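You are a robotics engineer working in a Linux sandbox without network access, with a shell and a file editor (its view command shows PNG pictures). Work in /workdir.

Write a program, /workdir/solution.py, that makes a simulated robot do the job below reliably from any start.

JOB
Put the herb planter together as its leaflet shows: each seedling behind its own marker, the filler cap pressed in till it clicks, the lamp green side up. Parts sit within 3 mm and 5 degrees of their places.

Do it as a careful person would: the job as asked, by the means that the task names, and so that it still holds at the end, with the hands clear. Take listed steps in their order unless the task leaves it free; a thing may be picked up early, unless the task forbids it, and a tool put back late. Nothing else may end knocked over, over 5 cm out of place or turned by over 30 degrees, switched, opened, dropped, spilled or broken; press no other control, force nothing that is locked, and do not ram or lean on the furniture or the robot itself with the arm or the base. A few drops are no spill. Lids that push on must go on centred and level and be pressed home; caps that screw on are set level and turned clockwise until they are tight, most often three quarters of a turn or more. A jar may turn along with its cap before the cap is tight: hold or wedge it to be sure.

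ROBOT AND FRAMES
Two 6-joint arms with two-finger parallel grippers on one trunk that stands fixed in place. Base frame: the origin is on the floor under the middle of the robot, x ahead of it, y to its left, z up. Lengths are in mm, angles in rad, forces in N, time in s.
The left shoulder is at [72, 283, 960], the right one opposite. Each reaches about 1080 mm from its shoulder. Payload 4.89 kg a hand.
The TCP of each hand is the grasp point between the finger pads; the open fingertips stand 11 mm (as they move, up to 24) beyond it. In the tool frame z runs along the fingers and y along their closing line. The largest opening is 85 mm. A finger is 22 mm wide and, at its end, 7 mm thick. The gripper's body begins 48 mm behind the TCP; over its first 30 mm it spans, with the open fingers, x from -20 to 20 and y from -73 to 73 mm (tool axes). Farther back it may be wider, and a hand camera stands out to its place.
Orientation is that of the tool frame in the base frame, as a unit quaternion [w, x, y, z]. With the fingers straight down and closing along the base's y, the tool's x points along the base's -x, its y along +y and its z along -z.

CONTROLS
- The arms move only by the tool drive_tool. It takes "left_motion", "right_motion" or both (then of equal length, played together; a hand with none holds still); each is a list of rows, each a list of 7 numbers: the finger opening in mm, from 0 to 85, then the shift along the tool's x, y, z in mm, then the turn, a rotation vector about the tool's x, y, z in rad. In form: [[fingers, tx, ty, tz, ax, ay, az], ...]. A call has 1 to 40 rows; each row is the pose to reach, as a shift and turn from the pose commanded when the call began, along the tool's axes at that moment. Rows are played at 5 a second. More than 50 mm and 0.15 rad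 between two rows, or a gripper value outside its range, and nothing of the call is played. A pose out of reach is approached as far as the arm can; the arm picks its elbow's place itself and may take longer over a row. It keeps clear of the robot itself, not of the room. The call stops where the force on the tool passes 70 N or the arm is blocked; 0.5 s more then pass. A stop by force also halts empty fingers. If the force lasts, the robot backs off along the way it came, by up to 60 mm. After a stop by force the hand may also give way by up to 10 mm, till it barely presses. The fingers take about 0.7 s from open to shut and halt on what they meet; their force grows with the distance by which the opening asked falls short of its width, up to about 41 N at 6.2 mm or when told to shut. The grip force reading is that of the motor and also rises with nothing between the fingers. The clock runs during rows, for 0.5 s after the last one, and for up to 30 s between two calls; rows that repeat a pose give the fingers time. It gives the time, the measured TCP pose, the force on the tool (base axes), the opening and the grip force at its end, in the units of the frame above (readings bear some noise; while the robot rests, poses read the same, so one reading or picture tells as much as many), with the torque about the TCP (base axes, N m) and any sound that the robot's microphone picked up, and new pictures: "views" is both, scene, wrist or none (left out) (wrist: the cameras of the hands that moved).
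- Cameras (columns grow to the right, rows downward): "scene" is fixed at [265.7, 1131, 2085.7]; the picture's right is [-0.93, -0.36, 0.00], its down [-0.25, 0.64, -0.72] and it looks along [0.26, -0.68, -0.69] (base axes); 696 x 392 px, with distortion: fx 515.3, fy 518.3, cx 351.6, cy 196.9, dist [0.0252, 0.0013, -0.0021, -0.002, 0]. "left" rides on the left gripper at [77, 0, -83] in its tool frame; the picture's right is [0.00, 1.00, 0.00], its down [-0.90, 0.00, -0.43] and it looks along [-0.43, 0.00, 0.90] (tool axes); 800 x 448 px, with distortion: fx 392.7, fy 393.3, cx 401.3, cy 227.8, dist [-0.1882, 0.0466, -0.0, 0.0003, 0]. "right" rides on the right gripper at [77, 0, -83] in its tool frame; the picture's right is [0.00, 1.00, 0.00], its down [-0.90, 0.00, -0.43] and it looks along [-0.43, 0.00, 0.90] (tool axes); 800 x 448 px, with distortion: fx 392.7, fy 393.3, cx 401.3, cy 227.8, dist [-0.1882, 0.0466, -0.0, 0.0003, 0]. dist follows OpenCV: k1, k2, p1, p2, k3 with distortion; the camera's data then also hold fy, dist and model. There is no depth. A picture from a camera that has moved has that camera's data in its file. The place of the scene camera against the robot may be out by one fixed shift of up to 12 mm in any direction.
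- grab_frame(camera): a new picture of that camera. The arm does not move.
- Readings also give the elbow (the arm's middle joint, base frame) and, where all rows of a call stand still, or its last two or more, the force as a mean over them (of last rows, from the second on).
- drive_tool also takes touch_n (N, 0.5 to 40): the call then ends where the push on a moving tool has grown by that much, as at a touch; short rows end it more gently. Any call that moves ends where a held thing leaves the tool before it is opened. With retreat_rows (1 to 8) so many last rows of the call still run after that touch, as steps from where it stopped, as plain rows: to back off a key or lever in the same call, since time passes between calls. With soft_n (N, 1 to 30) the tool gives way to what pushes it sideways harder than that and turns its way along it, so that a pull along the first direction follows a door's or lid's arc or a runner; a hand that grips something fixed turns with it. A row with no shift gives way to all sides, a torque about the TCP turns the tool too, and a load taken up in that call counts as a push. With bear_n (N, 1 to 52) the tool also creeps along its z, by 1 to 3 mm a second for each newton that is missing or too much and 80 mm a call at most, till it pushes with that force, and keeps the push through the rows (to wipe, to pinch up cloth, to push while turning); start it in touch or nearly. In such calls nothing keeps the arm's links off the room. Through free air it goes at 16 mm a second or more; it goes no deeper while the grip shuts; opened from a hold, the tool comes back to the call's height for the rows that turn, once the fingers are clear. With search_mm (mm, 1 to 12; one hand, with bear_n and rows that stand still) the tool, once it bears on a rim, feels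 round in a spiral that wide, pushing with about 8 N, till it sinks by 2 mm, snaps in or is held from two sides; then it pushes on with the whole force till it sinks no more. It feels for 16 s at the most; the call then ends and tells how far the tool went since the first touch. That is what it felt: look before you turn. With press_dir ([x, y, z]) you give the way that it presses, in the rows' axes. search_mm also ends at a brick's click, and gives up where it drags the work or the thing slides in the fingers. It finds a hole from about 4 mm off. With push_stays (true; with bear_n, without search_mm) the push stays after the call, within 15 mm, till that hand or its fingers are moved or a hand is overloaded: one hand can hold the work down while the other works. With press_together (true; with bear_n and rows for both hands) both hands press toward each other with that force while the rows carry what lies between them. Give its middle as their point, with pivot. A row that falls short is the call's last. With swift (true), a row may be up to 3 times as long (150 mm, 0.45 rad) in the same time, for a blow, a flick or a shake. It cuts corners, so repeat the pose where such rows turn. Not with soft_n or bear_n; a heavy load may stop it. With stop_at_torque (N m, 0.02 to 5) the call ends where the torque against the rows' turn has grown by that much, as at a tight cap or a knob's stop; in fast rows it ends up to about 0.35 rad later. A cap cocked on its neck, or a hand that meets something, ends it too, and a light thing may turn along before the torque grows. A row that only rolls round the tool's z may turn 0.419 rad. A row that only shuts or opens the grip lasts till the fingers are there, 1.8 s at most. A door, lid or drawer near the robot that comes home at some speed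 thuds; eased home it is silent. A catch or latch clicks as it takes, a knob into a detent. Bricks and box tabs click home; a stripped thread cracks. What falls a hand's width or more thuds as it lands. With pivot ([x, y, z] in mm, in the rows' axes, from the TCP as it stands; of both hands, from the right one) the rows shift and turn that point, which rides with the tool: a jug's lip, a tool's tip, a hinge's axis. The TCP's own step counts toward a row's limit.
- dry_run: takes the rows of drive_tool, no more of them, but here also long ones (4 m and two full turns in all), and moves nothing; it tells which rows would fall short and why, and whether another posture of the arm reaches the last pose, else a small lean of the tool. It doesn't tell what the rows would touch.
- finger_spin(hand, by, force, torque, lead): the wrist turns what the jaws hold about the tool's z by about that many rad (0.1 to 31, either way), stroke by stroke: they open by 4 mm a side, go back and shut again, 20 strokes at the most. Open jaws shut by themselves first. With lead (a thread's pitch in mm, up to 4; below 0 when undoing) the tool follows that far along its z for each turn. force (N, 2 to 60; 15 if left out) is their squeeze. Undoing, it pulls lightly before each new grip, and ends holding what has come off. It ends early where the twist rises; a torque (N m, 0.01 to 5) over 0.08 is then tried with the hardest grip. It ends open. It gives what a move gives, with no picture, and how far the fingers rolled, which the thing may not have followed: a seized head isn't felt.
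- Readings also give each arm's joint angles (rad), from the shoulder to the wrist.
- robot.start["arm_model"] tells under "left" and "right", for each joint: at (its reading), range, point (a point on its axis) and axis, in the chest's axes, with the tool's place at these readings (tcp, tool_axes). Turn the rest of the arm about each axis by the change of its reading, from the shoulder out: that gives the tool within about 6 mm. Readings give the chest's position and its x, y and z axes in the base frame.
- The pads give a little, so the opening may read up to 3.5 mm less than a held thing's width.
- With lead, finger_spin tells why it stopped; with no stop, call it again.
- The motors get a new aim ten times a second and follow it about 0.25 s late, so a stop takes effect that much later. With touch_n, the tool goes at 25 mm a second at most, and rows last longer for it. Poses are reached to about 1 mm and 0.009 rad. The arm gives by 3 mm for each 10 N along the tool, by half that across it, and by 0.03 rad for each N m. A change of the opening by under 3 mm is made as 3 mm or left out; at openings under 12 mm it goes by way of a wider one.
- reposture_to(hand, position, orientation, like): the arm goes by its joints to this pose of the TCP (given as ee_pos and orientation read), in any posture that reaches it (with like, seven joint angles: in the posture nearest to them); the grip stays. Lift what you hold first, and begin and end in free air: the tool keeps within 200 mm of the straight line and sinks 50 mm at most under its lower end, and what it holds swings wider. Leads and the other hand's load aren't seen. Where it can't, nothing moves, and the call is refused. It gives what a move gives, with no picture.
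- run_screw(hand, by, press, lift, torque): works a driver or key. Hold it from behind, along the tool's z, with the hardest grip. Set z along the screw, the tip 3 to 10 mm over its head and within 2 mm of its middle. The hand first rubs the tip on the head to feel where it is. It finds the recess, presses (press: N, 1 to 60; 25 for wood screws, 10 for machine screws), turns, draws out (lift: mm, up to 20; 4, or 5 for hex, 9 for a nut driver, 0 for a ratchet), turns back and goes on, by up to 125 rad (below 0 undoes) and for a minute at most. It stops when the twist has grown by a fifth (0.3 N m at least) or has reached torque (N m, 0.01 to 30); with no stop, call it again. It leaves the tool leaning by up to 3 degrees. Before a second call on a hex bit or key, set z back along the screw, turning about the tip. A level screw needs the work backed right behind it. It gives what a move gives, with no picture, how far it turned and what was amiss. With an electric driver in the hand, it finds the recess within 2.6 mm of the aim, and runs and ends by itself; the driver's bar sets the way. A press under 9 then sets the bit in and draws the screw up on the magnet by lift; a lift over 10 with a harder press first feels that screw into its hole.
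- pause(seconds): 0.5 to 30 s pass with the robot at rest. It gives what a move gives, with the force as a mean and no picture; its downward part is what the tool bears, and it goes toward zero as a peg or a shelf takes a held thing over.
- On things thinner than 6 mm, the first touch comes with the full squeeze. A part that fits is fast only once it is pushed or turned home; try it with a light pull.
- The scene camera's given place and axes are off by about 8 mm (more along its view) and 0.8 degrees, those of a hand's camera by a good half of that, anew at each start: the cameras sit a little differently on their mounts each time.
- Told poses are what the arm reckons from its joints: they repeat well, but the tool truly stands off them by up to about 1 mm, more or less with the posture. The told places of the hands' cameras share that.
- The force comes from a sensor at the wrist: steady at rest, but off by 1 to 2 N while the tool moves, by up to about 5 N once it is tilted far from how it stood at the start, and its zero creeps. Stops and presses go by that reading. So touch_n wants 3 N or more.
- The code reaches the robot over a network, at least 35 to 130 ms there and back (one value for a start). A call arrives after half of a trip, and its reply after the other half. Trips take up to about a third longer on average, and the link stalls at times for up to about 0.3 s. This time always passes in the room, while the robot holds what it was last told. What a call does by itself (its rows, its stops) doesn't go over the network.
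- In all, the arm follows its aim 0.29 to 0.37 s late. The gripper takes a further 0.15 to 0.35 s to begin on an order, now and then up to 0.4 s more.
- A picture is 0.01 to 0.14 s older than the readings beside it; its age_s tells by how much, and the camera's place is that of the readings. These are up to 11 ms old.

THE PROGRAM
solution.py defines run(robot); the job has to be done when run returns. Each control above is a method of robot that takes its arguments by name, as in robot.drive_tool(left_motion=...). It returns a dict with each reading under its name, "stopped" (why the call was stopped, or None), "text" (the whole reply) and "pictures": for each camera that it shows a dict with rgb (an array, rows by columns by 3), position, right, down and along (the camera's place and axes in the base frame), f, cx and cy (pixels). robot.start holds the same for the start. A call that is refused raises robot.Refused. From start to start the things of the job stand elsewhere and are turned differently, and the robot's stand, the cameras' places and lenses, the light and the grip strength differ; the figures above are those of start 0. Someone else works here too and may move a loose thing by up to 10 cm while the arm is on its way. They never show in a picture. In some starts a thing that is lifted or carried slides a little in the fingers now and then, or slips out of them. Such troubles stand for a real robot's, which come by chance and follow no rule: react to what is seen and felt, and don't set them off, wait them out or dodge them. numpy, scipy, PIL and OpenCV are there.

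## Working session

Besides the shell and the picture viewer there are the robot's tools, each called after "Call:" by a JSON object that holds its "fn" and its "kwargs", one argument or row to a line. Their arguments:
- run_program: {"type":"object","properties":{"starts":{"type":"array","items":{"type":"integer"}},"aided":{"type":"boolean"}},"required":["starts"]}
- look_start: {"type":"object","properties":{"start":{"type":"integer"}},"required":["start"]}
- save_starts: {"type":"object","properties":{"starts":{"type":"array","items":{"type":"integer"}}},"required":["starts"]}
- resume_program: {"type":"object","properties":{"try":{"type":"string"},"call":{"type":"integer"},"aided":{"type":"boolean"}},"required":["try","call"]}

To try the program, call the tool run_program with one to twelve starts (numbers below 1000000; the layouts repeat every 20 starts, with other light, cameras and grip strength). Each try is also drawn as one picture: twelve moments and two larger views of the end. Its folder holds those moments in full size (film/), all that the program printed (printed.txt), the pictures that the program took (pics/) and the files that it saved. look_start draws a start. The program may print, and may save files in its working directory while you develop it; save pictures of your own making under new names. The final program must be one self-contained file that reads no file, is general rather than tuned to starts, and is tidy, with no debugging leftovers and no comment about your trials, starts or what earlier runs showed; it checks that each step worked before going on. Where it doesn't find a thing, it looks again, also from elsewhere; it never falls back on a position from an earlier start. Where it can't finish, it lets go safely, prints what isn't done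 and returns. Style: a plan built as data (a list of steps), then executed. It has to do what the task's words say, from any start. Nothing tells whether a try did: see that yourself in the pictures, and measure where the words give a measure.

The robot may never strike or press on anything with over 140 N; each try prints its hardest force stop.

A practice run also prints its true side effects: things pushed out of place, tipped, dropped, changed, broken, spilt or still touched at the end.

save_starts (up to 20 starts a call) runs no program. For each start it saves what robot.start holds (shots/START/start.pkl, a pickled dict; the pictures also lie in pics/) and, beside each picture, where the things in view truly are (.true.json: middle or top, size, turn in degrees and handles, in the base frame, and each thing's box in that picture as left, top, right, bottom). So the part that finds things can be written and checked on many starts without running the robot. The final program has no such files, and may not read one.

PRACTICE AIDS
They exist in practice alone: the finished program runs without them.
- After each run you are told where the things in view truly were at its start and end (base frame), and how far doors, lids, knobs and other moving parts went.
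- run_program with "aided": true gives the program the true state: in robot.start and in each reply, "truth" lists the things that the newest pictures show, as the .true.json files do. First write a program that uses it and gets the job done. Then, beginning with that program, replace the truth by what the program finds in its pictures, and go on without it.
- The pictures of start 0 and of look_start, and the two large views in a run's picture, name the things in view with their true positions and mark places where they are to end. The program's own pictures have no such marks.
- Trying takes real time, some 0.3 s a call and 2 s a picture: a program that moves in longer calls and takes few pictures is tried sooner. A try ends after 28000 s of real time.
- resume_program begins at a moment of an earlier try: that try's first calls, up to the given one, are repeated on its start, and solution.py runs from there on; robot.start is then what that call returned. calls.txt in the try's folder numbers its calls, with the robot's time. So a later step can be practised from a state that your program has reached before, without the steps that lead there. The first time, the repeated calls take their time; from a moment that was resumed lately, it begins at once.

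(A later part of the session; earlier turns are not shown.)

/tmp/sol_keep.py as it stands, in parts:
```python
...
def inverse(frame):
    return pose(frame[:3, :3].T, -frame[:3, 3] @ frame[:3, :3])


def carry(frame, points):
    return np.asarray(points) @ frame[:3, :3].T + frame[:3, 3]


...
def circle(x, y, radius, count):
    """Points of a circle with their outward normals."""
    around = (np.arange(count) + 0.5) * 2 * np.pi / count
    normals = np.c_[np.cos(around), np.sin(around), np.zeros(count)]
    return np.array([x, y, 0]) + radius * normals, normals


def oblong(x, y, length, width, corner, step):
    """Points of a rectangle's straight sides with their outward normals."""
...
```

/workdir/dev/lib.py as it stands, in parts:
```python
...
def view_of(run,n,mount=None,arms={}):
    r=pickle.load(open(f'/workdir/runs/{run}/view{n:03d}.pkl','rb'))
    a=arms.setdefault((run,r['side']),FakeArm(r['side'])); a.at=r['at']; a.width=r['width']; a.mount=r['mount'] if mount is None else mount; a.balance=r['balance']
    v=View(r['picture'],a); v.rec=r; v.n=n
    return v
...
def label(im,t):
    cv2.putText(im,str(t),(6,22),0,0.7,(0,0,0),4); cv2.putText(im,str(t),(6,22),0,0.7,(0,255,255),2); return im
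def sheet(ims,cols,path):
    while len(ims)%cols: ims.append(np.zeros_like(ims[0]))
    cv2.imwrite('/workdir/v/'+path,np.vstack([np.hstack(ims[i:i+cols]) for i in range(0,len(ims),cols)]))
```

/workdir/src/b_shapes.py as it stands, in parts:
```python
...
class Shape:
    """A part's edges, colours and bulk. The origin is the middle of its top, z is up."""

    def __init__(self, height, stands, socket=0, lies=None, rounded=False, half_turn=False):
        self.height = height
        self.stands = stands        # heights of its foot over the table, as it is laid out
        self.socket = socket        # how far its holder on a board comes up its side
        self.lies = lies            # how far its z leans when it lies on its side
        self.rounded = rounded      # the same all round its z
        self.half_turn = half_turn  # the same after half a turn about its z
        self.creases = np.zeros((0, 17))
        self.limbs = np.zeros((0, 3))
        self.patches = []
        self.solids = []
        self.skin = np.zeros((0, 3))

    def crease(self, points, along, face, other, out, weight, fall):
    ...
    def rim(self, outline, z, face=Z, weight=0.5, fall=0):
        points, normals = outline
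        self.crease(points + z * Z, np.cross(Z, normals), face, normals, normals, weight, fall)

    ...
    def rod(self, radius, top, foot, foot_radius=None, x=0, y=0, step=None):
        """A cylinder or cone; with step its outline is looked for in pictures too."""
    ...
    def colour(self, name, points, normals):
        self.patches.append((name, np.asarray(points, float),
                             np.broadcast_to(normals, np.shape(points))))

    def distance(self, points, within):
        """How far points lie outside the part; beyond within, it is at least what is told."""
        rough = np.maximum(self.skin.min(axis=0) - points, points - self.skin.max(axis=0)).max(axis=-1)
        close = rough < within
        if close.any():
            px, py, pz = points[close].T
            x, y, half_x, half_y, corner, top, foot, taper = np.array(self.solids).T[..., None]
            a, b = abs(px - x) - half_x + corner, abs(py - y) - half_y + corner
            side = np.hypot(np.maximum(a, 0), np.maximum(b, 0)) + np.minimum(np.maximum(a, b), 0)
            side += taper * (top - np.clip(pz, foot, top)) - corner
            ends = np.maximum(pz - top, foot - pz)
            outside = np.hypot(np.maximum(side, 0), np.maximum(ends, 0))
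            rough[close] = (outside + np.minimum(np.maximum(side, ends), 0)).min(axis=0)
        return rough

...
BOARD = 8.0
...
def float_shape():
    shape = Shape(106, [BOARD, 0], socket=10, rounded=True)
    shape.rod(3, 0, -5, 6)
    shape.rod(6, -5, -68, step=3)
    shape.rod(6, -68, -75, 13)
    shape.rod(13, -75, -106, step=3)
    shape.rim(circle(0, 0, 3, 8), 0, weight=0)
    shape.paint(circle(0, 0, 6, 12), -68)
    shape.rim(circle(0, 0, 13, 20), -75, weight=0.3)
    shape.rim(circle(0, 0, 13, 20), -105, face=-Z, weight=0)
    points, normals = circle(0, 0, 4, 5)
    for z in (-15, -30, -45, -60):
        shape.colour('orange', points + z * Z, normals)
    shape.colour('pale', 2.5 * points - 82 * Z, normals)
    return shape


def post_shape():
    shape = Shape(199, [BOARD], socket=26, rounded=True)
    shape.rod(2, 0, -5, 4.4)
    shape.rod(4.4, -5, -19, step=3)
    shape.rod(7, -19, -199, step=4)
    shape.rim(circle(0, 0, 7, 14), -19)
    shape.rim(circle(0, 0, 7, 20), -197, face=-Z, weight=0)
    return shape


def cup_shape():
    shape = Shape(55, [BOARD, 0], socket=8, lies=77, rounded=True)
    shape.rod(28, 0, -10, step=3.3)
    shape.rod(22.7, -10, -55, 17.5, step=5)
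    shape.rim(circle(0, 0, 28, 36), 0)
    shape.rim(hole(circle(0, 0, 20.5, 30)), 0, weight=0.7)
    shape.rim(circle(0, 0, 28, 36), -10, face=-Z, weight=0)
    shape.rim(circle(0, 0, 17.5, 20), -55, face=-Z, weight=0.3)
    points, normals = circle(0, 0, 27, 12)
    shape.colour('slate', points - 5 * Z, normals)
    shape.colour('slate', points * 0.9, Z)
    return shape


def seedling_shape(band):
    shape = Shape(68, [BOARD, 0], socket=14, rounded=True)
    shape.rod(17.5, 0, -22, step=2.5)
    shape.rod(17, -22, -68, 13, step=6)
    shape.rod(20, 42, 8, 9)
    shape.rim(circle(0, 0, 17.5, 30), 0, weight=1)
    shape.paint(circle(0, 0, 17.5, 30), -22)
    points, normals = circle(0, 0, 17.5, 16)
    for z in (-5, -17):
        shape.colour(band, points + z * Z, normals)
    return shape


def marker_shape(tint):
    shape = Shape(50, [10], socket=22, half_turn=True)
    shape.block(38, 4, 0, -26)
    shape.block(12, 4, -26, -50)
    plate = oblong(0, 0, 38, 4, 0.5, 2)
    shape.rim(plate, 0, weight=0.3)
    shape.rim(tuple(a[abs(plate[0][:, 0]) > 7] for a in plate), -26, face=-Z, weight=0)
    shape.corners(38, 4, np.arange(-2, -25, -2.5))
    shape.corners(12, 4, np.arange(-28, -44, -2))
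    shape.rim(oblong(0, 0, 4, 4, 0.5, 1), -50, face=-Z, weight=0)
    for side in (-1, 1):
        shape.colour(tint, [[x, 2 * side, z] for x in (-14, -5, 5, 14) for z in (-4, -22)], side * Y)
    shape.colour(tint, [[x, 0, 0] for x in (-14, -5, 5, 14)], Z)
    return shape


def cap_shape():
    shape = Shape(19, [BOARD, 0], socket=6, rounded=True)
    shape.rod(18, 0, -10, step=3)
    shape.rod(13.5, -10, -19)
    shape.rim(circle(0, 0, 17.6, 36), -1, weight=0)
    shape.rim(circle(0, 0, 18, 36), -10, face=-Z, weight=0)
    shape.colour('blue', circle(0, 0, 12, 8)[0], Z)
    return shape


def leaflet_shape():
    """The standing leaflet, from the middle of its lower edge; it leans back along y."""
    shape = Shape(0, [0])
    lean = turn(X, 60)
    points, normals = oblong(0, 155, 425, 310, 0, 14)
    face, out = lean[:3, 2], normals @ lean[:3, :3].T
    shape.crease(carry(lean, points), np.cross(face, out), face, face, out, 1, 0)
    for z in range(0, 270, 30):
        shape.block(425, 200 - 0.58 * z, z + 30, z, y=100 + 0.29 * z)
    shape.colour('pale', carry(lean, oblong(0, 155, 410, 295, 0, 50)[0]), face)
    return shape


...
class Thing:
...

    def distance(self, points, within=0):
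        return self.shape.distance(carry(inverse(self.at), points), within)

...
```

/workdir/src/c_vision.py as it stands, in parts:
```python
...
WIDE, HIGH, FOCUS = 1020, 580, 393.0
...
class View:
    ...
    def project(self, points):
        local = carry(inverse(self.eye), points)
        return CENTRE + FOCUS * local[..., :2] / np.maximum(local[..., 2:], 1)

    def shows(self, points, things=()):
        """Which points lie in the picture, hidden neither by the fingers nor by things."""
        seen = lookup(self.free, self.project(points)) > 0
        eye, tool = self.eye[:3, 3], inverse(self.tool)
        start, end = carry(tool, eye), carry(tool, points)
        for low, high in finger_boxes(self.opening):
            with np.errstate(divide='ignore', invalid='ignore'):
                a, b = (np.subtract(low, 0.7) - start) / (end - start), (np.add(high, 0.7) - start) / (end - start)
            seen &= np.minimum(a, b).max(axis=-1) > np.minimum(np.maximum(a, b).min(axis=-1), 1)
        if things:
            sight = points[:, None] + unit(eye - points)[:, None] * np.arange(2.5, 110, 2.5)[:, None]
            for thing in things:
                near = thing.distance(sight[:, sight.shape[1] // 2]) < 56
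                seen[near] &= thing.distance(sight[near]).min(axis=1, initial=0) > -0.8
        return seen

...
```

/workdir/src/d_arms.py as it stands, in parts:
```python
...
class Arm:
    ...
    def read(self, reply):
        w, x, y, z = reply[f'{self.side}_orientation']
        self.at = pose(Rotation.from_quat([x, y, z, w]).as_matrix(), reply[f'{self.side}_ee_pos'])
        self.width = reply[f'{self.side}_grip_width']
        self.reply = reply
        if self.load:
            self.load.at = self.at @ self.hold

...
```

```bash
cd /workdir; cp -r src /tmp/src_v1; python - <<'E'
p='src/b_shapes.py'; s=open(p).read()
def rep(a,b):
    global s
    assert s.count(a)==1,(a,s.count(a)); s=s.replace(a,b)
rep("socket=0, lies=None, rounded","socket=0, lies=(), rounded")
rep("# how far its z leans when it lies on its side","# how far its z may lean, about its x, once it has fallen")
rep("""        self.solids = []
""","""        self.solids = []
        self.leafy = False          # its last solid is foliage, which hides little
""")
rep("def distance(self, points, within):","def distance(self, points, within, opaque=False):")
rep("""            x, y, half_x, half_y, corner, top, foot, taper = np.array(self.solids).T[..., None]
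""","""            solids = self.solids[:-1] if opaque and self.leafy else self.solids
            x, y, half_x, half_y, corner, top, foot, taper = np.array(solids).T[..., None]
""")
rep("Shape(106, [BOARD, 0], socket=10, rounded=True)","Shape(106, [BOARD, 0], socket=10, lies=(94,), rounded=True)")
rep("Shape(199, [BOARD], socket=26, rounded=True)","Shape(199, [BOARD], socket=26, lies=(90,), rounded=True)")
rep("socket=8, lies=77,","socket=8, lies=(77, 180),")
rep("Shape(68, [BOARD, 0], socket=14, rounded=True)","Shape(68, [BOARD, 0], socket=14, lies=(85,), rounded=True)")
rep("""    shape.rod(20, 42, 8, 9)
""","""    shape.rod(20, 42, 8, 9)
    shape.leafy = True
""")
rep("Shape(50, [10], socket=22, half_turn=True)","Shape(50, [10], socket=22, lies=(90,), half_turn=True)")
rep("""    plate = oblong(0, 0, 38, 4, 0.5, 2)
    shape.rim(plate, 0, weight=0.3)
    shape.rim(tuple(a[abs(plate[0][:, 0]) > 7] for a in plate), -26, face=-Z, weight=0)
""","""    points, normals = oblong(0, 0, 38, 4, 0.5, 0.7)
    kept = (normals[:, 0] != 0) | (np.arange(len(points)) % 3 == 0)
    shape.rim((points[kept], normals[kept]), 0, weight=0.3)
    kept &= abs(points[:, 0]) > 7
    shape.rim((points[kept], normals[kept]), -26, face=-Z, weight=0)
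""")
rep("shape.rim(oblong(0, 0, 4, 4, 0.5, 1), -50, face=-Z, weight=0)","shape.rim(oblong(0, 0, 12, 4, 0.5, 1.5), -50, face=-Z, weight=0)")
a=s.index("def cap_shape"); b=s.index("def leaflet_shape")
s=s[:a]+'''def cap_shape():
    shape = Shape(19, [BOARD, 0], socket=6, lies=(180, 90), rounded=True)
    shape.rod(16, 0, -2, 18)
    shape.rod(18, -2, -12.5, step=3)
    shape.rod(13.5, -12.5, -19)
    shape.rim(circle(0, 0, 16, 36), 0)
    shape.rim(circle(0, 0, 18, 36), -12.5, face=-Z, weight=0)
    shape.colour('blue', circle(0, 0, 12, 8)[0], Z)
    shape.colour('blue', circle(0, 0, 16, 8)[0] - 12.5 * Z, -Z)
    points, normals = circle(0, 0, 18, 8)
    shape.colour('blue', points - 7 * Z, normals)
    return shape


'''+s[b:]
rep("""    def distance(self, points, within=0):
        return self.shape.distance(carry(inverse(self.at), points), within)""","""    def distance(self, points, within=0, opaque=False):
        return self.shape.distance(carry(inverse(self.at), points), within, opaque)""")
open(p,'w').write(s)
p='src/c_vision.py'; s=open(p).read()
rep("thing.distance(sight[near]).min","thing.distance(sight[near], opaque=True).min")
open(p,'w').write(s)
E
cd dev; cat > /tmp/m.py <<'E'
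import sys; sys.path.insert(0,'/workdir/dev')
from lib import *
ims=[]
for run,ns in (('020_start6',(7,9,11)),('019_start15',(7,9,11))):
  for n in ns:
    v=view_of(run,n); c=v.project(np.array([750,360,790.])); 
    if not (40<c[0]<WIDE-40 and 40<c[1]<HIGH-40): continue
    im=cv2.getRectSubPix(v.rgb[:,:,::-1].copy(),(260,170),tuple(c)); ims.append(label(cv2.resize(im,None,fx=2,fy=2,interpolation=cv2.INTER_CUBIC),n))
for run,n in (('020_start6',20),('020_start6',28),('020_start6',30),('020_start6',31)):
    im=view_of(run,n).rec['picture']['rgb'][:,:,::-1]; ims.append(label(cv2.resize(im[:,50:736],(520,340),interpolation=cv2.INTER_AREA),n))
sheet(ims,3,'sv.png')
E
python /tmp/m.py
```

```text
(no output)
```

View /workdir/v/sv.png

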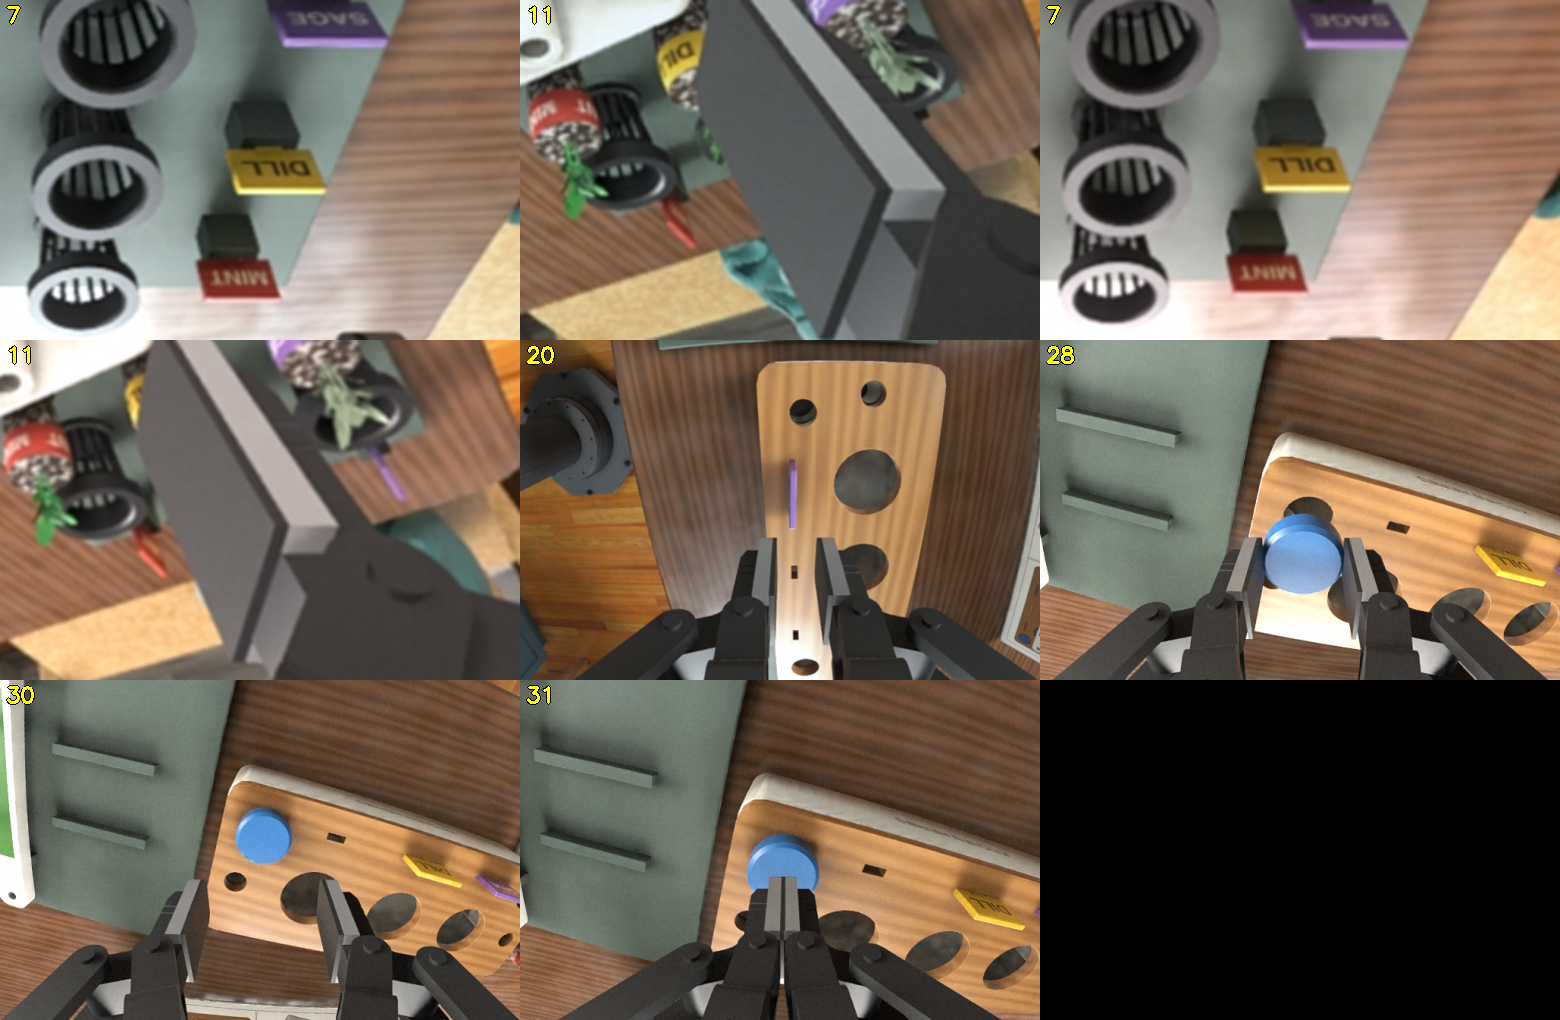

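```bash
cd /workdir; ls; wc -l src/*.py dev/*.py; cat build.sh; cat src/a_geometry.py src/b_shapes.py
```

```text
build.sh
dev
pics
runs
shots
solution.py
src
start0
v
  115 src/a_geometry.py
  317 src/b_shapes.py
  246 src/c_vision.py
  127 src/d_arms.py
  180 src/e_bench.py
  227 src/f_steps.py
   61 dev/base.py
    5 dev/e1.py
    6 dev/e10.py
   35 dev/e2.py
   37 dev/e2b.py
   33 dev/e3.py
   16 dev/e4.py
    9 dev/e5.py
   20 dev/e6.py
   34 dev/e7.py
    8 dev/e8.py
   24 dev/e9.py
   36 dev/fit0.py
   83 dev/hooks.py
   46 dev/lib.py
   10 dev/refine.py
   20 dev/sf.py
    6 dev/sv.py
    6 dev/t1.py
   24 dev/t2.py
   23 dev/t3.py
   52 dev/t4.py
   11 dev/t5.py
   22 dev/t6.py
   31 dev/t7.py
   31 dev/t8.py
   23 dev/t9.py
 1924 total
#!/bin/bash
# build.sh [RUN CALL]  dev build, optionally resuming from a saved state
cd /workdir; cat src/*.py dev/hooks.py > solution.py
if [ -n "$1" ]; then echo "RESUME = ($2, '$(base64 -w0 runs/$1/state$(printf %03d $2).pkl)')" >> solution.py; fi
python -c "import ast;ast.parse(open('solution.py').read())"
"""Puts the herb planter together as its leaflet shows.

Parts are found by fitting edge models to the hand cameras' pictures, grips and
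routes are chosen against a model of the hand and the table top, and each step
of PLAN is looked at before the next one begins. Lengths are in mm, forces in N,
angles in degrees unless a name says otherwise; poses are 4 x 4 matrices.
"""
from collections import Counter, namedtuple
from functools import lru_cache
from itertools import product

import cv2
import numpy as np
from scipy.spatial.transform import Rotation

# ---------------------------------------------------------------- geometry

X, Y, Z = np.eye(3)


class Trouble(Exception):
    """A step did not go as planned."""


def pose(axes=np.eye(3), at=(0, 0, 0)):
    made = np.eye(4)
    made[:3, :3], made[:3, 3] = axes, at
    return made


def shift(x=0.0, y=0.0, z=0.0):
    return pose(at=(x, y, z))


def twist(radians):
    """The pose that turns by a rotation vector."""
    return pose(cv2.Rodrigues(np.asarray(radians, float))[0])


def turn(axis, degrees):
    return twist(axis * np.radians(degrees))


def inverse(frame):
    return pose(frame[:3, :3].T, -frame[:3, 3] @ frame[:3, :3])


def carry(frame, points):
    return np.asarray(points) @ frame[:3, :3].T + frame[:3, 3]


def unit(vectors):
    return vectors / (np.linalg.norm(vectors, axis=-1, keepdims=True) + 1e-12)


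def dot(a, b):
    return np.sum(a * b, axis=-1)


def rotvec(frame):
    return Rotation.from_matrix(frame[:3, :3]).as_rotvec()


def angle(a, b):
    return np.degrees(np.arccos(np.clip(unit(a) @ unit(b), -1, 1)))


def apart(a, b):
    return np.linalg.norm(a[:3, 3] - b[:3, 3])


def turned(a, b):
    return np.degrees(np.linalg.norm(rotvec(inverse(a) @ b)))


def about(point, rotation):
    """The motion that turns about a point."""
    return shift(*point) @ rotation @ shift(*-np.asarray(point))


def swing(a, b):
    """The shortest turn from one direction to another."""
    axis = np.cross(a, b)
    return turn(unit(axis) if np.linalg.norm(axis) > 1e-9 else X, angle(a, b))


def circle(x, y, radius, count):
    """Points of a circle with their outward normals."""
    around = (np.arange(count) + 0.5) * 2 * np.pi / count
    normals = np.c_[np.cos(around), np.sin(around), np.zeros(count)]
    return np.array([x, y, 0]) + radius * normals, normals


def oblong(x, y, length, width, corner, step):
    """Points of a rectangle's straight sides with their outward normals."""
    points, normals = [], []
    for normal, out, run in ((X, length, width), (-X, length, width),
                             (Y, width, length), (-Y, width, length)):
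        half = run / 2 - corner
        for along in np.linspace(-half, half, max(1, int(2 * half / step)) + 2)[1:-1]:
            points.append([x, y, 0] + normal * out / 2 + np.cross(Z, normal) * along)
            normals.append(normal)
    return np.array(points), np.array(normals)


def hole(outline):
    return outline[0], -outline[1]


def box_points(low, high, step):
    """Points on the faces of a box."""
    counts = [int(np.ceil((b - a) / step)) + 1 for a, b in zip(low, high)]
    grid = np.stack(np.meshgrid(*map(np.linspace, low, high, counts)), -1).reshape(-1, 3)
    return grid[(np.isclose(grid, low) | np.isclose(grid, high)).any(axis=1)]


# ---------------------------------------------------------------- the parts

class Shape:
    """A part's edges, colours and bulk. The origin is the middle of its top, z is up."""

    def __init__(self, height, stands, socket=0, lies=(), rounded=False, half_turn=False):
        self.height = height
        self.stands = stands        # heights of its foot over the table, as it is laid out
        self.socket = socket        # how far its holder on a board comes up its side
        self.lies = lies            # how far its z may lean, about its x, once it has fallen
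        self.rounded = rounded      # the same all round its z
        self.half_turn = half_turn  # the same after half a turn about its z
        self.creases = np.zeros((0, 17))
        self.limbs = np.zeros((0, 3))
        self.patches = []
        self.solids = []
        self.leafy = False          # its last solid is foliage, which hides little
        self.skin = np.zeros((0, 3))

    def crease(self, points, along, face, other, out, weight, fall):
        """Edges between two faces; weight counts where both show, fall is 1 if it darkens outward."""
        columns = [np.broadcast_to(c, (len(points), 3)) for c in (points, along, face, other, out)]
        rows = np.column_stack(columns + [np.full(len(points), v) for v in (weight, fall)])
        self.creases = np.vstack([self.creases, rows])

    def rim(self, outline, z, face=Z, weight=0.5, fall=0):
        points, normals = outline
        self.crease(points + z * Z, np.cross(Z, normals), face, normals, normals, weight, fall)

    def paint(self, outline, z, face=None, fall=0):
        points, normals = outline
        face, out = (normals, -Z) if face is None else (face, normals)
        self.crease(points + z * Z, np.cross(Z, normals), face, face, out, 1, fall)

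    def corners(self, length, width, heights):
        for a in (-1, 1):
            for b in (-1, 1):
                points = np.array([[a * length / 2, b * width / 2, z] for z in heights])
                self.crease(points, Z, b * Y, a * X, a * X, 0, 0)

    def block(self, length, width, top, foot, x=0, y=0, corner=0, taper=0):
        self.solids.append((x, y, length / 2, width / 2, corner, top, foot, taper))
        points = box_points((x - length / 2, y - width / 2, foot),
                            (x + length / 2, y + width / 2, top), max(9, length / 14))
        self.skin = np.vstack([self.skin, points])

    def rod(self, radius, top, foot, foot_radius=None, x=0, y=0, step=None):
        """A cylinder or cone; with step its outline is looked for in pictures too."""
        taper = 0 if foot_radius is None else (radius - foot_radius) / (top - foot)
        self.solids.append((x, y, radius, radius, radius, top, foot, taper))
        for z in np.linspace(top, foot, int((top - foot) / 12) + 2):
            ring = circle(x, y, radius - taper * (top - z), 8)[0] + z * Z
            self.skin = np.vstack([self.skin, ring])
        if step:
            z = np.arange(top - step / 2, foot, -step)
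            rows = np.c_[z, radius - taper * (top - z), np.full(len(z), taper)]
            self.limbs = np.vstack([self.limbs, rows])

    def colour(self, name, points, normals):
        self.patches.append((name, np.asarray(points, float),
                             np.broadcast_to(normals, np.shape(points))))

    def distance(self, points, within, opaque=False):
        """How far points lie outside the part; beyond within, it is at least what is told."""
        rough = np.maximum(self.skin.min(axis=0) - points, points - self.skin.max(axis=0)).max(axis=-1)
        close = rough < within
        if close.any():
            px, py, pz = points[close].T
            solids = self.solids[:-1] if opaque and self.leafy else self.solids
            x, y, half_x, half_y, corner, top, foot, taper = np.array(solids).T[..., None]
            a, b = abs(px - x) - half_x + corner, abs(py - y) - half_y + corner
            side = np.hypot(np.maximum(a, 0), np.maximum(b, 0)) + np.minimum(np.maximum(a, b), 0)
            side += taper * (top - np.clip(pz, foot, top)) - corner
            ends = np.maximum(pz - top, foot - pz)
            outside = np.hypot(np.maximum(side, 0), np.maximum(ends, 0))
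            rough[close] = (outside + np.minimum(np.maximum(side, ends), 0)).min(axis=0)
        return rough

    def edges(self, eye):
        """Edge points that face an eye: place, direction, outward way, weight and fall."""
        points, along, face, other, out = (self.creases[:, k:k + 3] for k in range(0, 15, 3))
        sight = unit(eye - points)
        a, b = dot(sight, face), dot(sight, other)
        most, least = np.maximum(a, b), np.minimum(a, b)
        weight = np.where(least < 0, most > 0, (least > 0.3) * self.creases[:, 15])
        rows = [np.column_stack([points, along, out, weight, self.creases[:, 16]])]
        z, radius, taper = self.limbs.T
        cosine = (radius + taper * (eye[2] - z)) / max(np.hypot(*eye[:2]), 1e-6)
        for way in (-1, 1):
            around = np.arctan2(eye[1], eye[0]) + way * np.arccos(np.clip(cosine, -1, 1))
            out = np.c_[np.cos(around), np.sin(around), 0 * z]
            rows.append(np.column_stack([out * radius[:, None] + z[:, None] * Z,
                                         unit(Z + out * taper[:, None]), out,
                                         abs(cosine) < 0.95, 0 * z]))
        rows = np.vstack(rows)
        rows = rows[rows[:, 9] > 0]
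        return rows[:, :3], rows[:, 3:6], rows[:, 6:9], rows[:, 9], rows[:, 10]


BOARD = 8.0
CUP_PITCH, CUP_ROW, SLOT_ROW, POST_SPAN = 72.0, 12.0, -40.0, 131.0
FLOAT_AT, CAP_AT = (-120.0, -32.0), (121.0, -31.0)


def trough_shape():
    shape = Shape(75, [0])
    shape.rim(oblong(0, 0, 300.2, 119.9, 16, 9), -0.9, weight=0, fall=1)
    shape.rim(hole(oblong(0, 0, 290.5, 110.3, 16, 12)), -0.9, weight=0, fall=1)
    for side in (-1, 1):
        shape.rim(hole(circle(side * POST_SPAN, CUP_ROW, 7.2, 20)), -0.7, weight=0, fall=1)
        shape.rim(circle(side * POST_SPAN, CUP_ROW, 12.8, 16), -0.7, weight=0, fall=1)
        shape.rod(12.5, 0, -75, x=side * POST_SPAN, y=CUP_ROW)
        shape.block(300, 4, 0, -75, y=side * 58)
        shape.block(4, 120, 0, -75, x=side * 148)
    shape.rim(hole(circle(*FLOAT_AT, 14.15, 24)), -35.5, weight=0, fall=1)
    shape.rim(circle(*FLOAT_AT, 17.7, 24), -35.5, weight=0, fall=1)
    shape.rod(17.5, -35.5, -75, x=FLOAT_AT[0], y=FLOAT_AT[1])
    shape.block(300, 120, -70, -75)
    shape.colour('pale', oblong(0, 0, 270, 90, 0, 40)[0], Z)
    return shape


def deck_shape():
    shape = Shape(16, [14])
    outline = oblong(0, 0, 300, 120, 16, 8)
    shape.rim(outline, 0, weight=0)
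    shape.rim(outline, -10, face=-Z, weight=0)
    holes = [circle(*FLOAT_AT, 8.27, 14), circle(*CAP_AT, 13.77, 20)]
    holes += [circle(side * POST_SPAN, CUP_ROW, 7.9, 14) for side in (-1, 1)]
    for column in (-CUP_PITCH, 0, CUP_PITCH):
        holes += [circle(column, CUP_ROW, 23.58, 28), oblong(column, SLOT_ROW, 12.76, 4.76, 0.8, 1.8)]
    for outline in holes:
        shape.rim(hole(outline), 0, fall=1)
    shape.block(300, 120, 0, -10, corner=14)
    shape.block(290, 110, -10, -16)
    shape.colour('wood', oblong(0, 0, 280, 105, 0, 35)[0], Z)
    return shape


def lamp_shape():
    shape = Shape(16, [20], half_turn=True)
    outline = oblong(0, 0, 292, 36, 13, 7)
    shape.rim(outline, 0, weight=0, fall=1)
    shape.rim(outline, -16, face=-Z, weight=0)
    shape.paint(oblong(0, 0, 160.6, 21.6, 0, 3), 0, face=Z, fall=-1)
    for side in (-1, 1):
        shape.rim(hole(circle(side * POST_SPAN, 0, 5.1, 14)), 0, fall=1)
    shape.block(292, 36, 0, -16, corner=13)
    shape.colour('green', oblong(0, 0, 140, 10, 0, 20)[0], Z)
    return shape


def float_shape():
    shape = Shape(106, [BOARD, 0], socket=10, lies=(94,), rounded=True)
    shape.rod(3, 0, -5, 6)
    shape.rod(6, -5, -68, step=3)
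    shape.rod(6, -68, -75, 13)
    shape.rod(13, -75, -106, step=3)
    shape.rim(circle(0, 0, 3, 8), 0, weight=0)
    shape.paint(circle(0, 0, 6, 12), -68)
    shape.rim(circle(0, 0, 13, 20), -75, weight=0.3)
    shape.rim(circle(0, 0, 13, 20), -105, face=-Z, weight=0)
    points, normals = circle(0, 0, 4, 5)
    for z in (-15, -30, -45, -60):
        shape.colour('orange', points + z * Z, normals)
    shape.colour('pale', 2.5 * points - 82 * Z, normals)
    return shape


def post_shape():
    shape = Shape(199, [BOARD], socket=26, lies=(90,), rounded=True)
    shape.rod(2, 0, -5, 4.4)
    shape.rod(4.4, -5, -19, step=3)
    shape.rod(7, -19, -199, step=4)
    shape.rim(circle(0, 0, 7, 14), -19)
    shape.rim(circle(0, 0, 7, 20), -197, face=-Z, weight=0)
    return shape


def cup_shape():
    shape = Shape(55, [BOARD, 0], socket=8, lies=(77, 180), rounded=True)
    shape.rod(28, 0, -10, step=3.3)
    shape.rod(22.7, -10, -55, 17.5, step=5)
    shape.rim(circle(0, 0, 28, 36), 0)
    shape.rim(hole(circle(0, 0, 20.5, 30)), 0, weight=0.7)
    shape.rim(circle(0, 0, 28, 36), -10, face=-Z, weight=0)
    shape.rim(circle(0, 0, 17.5, 20), -55, face=-Z, weight=0.3)
    points, normals = circle(0, 0, 27, 12)
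    shape.colour('slate', points - 5 * Z, normals)
    shape.colour('slate', points * 0.9, Z)
    return shape


def seedling_shape(band):
    shape = Shape(68, [BOARD, 0], socket=14, lies=(85,), rounded=True)
    shape.rod(17.5, 0, -22, step=2.5)
    shape.rod(17, -22, -68, 13, step=6)
    shape.rod(20, 42, 8, 9)
    shape.leafy = True
    shape.rim(circle(0, 0, 17.5, 30), 0, weight=1)
    shape.paint(circle(0, 0, 17.5, 30), -22)
    points, normals = circle(0, 0, 17.5, 16)
    for z in (-5, -17):
        shape.colour(band, points + z * Z, normals)
    return shape


def marker_shape(tint):
    shape = Shape(50, [10], socket=22, lies=(90,), half_turn=True)
    shape.block(38, 4, 0, -26)
    shape.block(12, 4, -26, -50)
    points, normals = oblong(0, 0, 38, 4, 0.5, 0.7)
    kept = (normals[:, 0] != 0) | (np.arange(len(points)) % 3 == 0)
    shape.rim((points[kept], normals[kept]), 0, weight=0.3)
    kept &= abs(points[:, 0]) > 7
    shape.rim((points[kept], normals[kept]), -26, face=-Z, weight=0)
    shape.corners(38, 4, np.arange(-2, -25, -2.5))
    shape.corners(12, 4, np.arange(-28, -44, -2))
    shape.rim(oblong(0, 0, 12, 4, 0.5, 1.5), -50, face=-Z, weight=0)
    for side in (-1, 1):
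        shape.colour(tint, [[x, 2 * side, z] for x in (-14, -5, 5, 14) for z in (-4, -22)], side * Y)
    shape.colour(tint, [[x, 0, 0] for x in (-14, -5, 5, 14)], Z)
    return shape


def cap_shape():
    shape = Shape(19, [BOARD, 0], socket=6, lies=(180, 90), rounded=True)
    shape.rod(16, 0, -2, 18)
    shape.rod(18, -2, -12.5, step=3)
    shape.rod(13.5, -12.5, -19)
    shape.rim(circle(0, 0, 16, 36), 0)
    shape.rim(circle(0, 0, 18, 36), -12.5, face=-Z, weight=0)
    shape.colour('blue', circle(0, 0, 12, 8)[0], Z)
    shape.colour('blue', circle(0, 0, 16, 8)[0] - 12.5 * Z, -Z)
    points, normals = circle(0, 0, 18, 8)
    shape.colour('blue', points - 7 * Z, normals)
    return shape


def leaflet_shape():
    """The standing leaflet, from the middle of its lower edge; it leans back along y."""
    shape = Shape(0, [0])
    lean = turn(X, 60)
    points, normals = oblong(0, 155, 425, 310, 0, 14)
    face, out = lean[:3, 2], normals @ lean[:3, :3].T
    shape.crease(carry(lean, points), np.cross(face, out), face, face, out, 1, 0)
    for z in range(0, 270, 30):
        shape.block(425, 200 - 0.58 * z, z + 30, z, y=100 + 0.29 * z)
    shape.colour('pale', carry(lean, oblong(0, 155, 410, 295, 0, 50)[0]), face)
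    return shape


def holder_shape():
    """What a part stands in on its board."""
    shape = Shape(30, [], rounded=True)
    shape.rod(19, 0, -30)
    return shape


HERBS = {'sage': 'purple', 'dill': 'yellow', 'mint': 'red'}
SHAPES = {'trough': trough_shape(), 'deck': deck_shape(), 'lamp': lamp_shape(),
          'float': float_shape(), 'post': post_shape(), 'cup': cup_shape(), 'cap': cap_shape(),
          'leaflet': leaflet_shape(), 'holder': holder_shape(),
          **{f'{herb} seedling': seedling_shape(tint) for herb, tint in HERBS.items()},
          **{f'{herb} marker': marker_shape(tint) for herb, tint in HERBS.items()}}


class Thing:
    """A part on the table: what it is and where it was last seen."""

    def __init__(self, kind, at):
        self.kind, self.shape, self.at = kind, SHAPES[kind], at
        self.step = None  # the step of the plan that it is fitted for

    def distance(self, points, within=0, opaque=False):
        return self.shape.distance(carry(inverse(self.at), points), within, opaque)

    @property
    def middle(self):
        return self.at[:3, 3] - self.at[:3, 2] * self.shape.height / 2

    @property
    def skin(self):
        return carry(self.at, self.shape.skin)


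# ---------------------------------------------------------------- the hand

DOWN = pose(np.diag([-1.0, 1.0, -1.0]))
LENS = shift(76.8, 0, -83) @ turn(Y, -25.48) @ turn(Z, 90)
HAND_BODY = [((-20, -38, -78), (20, 38, -48)), ((-38, -40, -150), (38, 40, -78)),
             ((55, -24, -128), (103, 24, -74)), ((-58, -24, -110), (-28, 24, -74))]


def fingertip(opening):
    """How far the fingertips stand beyond the TCP."""
    return np.sqrt(57 ** 2 - (opening / 2 - 5.3) ** 2) - 32.3


def finger_boxes(opening):
    """Both fingers as boxes, the pads and their backs first."""
    tip, inner = fingertip(opening), opening / 2
    one = [((-11, inner, tip - 38), (11, inner + 7, tip)),
           ((-7.5, inner + 7, tip - 38), (7.5, inner + 13, tip - 7)),
           ((-14, inner + 4, tip - 58), (14, inner + 24, tip - 38)),
           ((-18, inner * 0.8 + 4, tip - 72), (18, inner * 0.8 + 37, tip - 54)),
           ((-18, 8, -80), (18, inner * 0.4 + 58, tip - 70))]
    return [box for a, b in one for box in ((a, b), ((a[0], -b[1], a[2]), (b[0], -a[1], b[2])))]


@lru_cache(maxsize=None)
def hand_points(opening):
    """Points on the pads, on the fingers' links and on the hand's body."""
    boxes = finger_boxes(opening)
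    return [np.vstack([box_points(*box, step) for box in group])
            for group, step in ((boxes[:4], 7.5), (boxes[4:], 14), (HAND_BODY, 16))]
```

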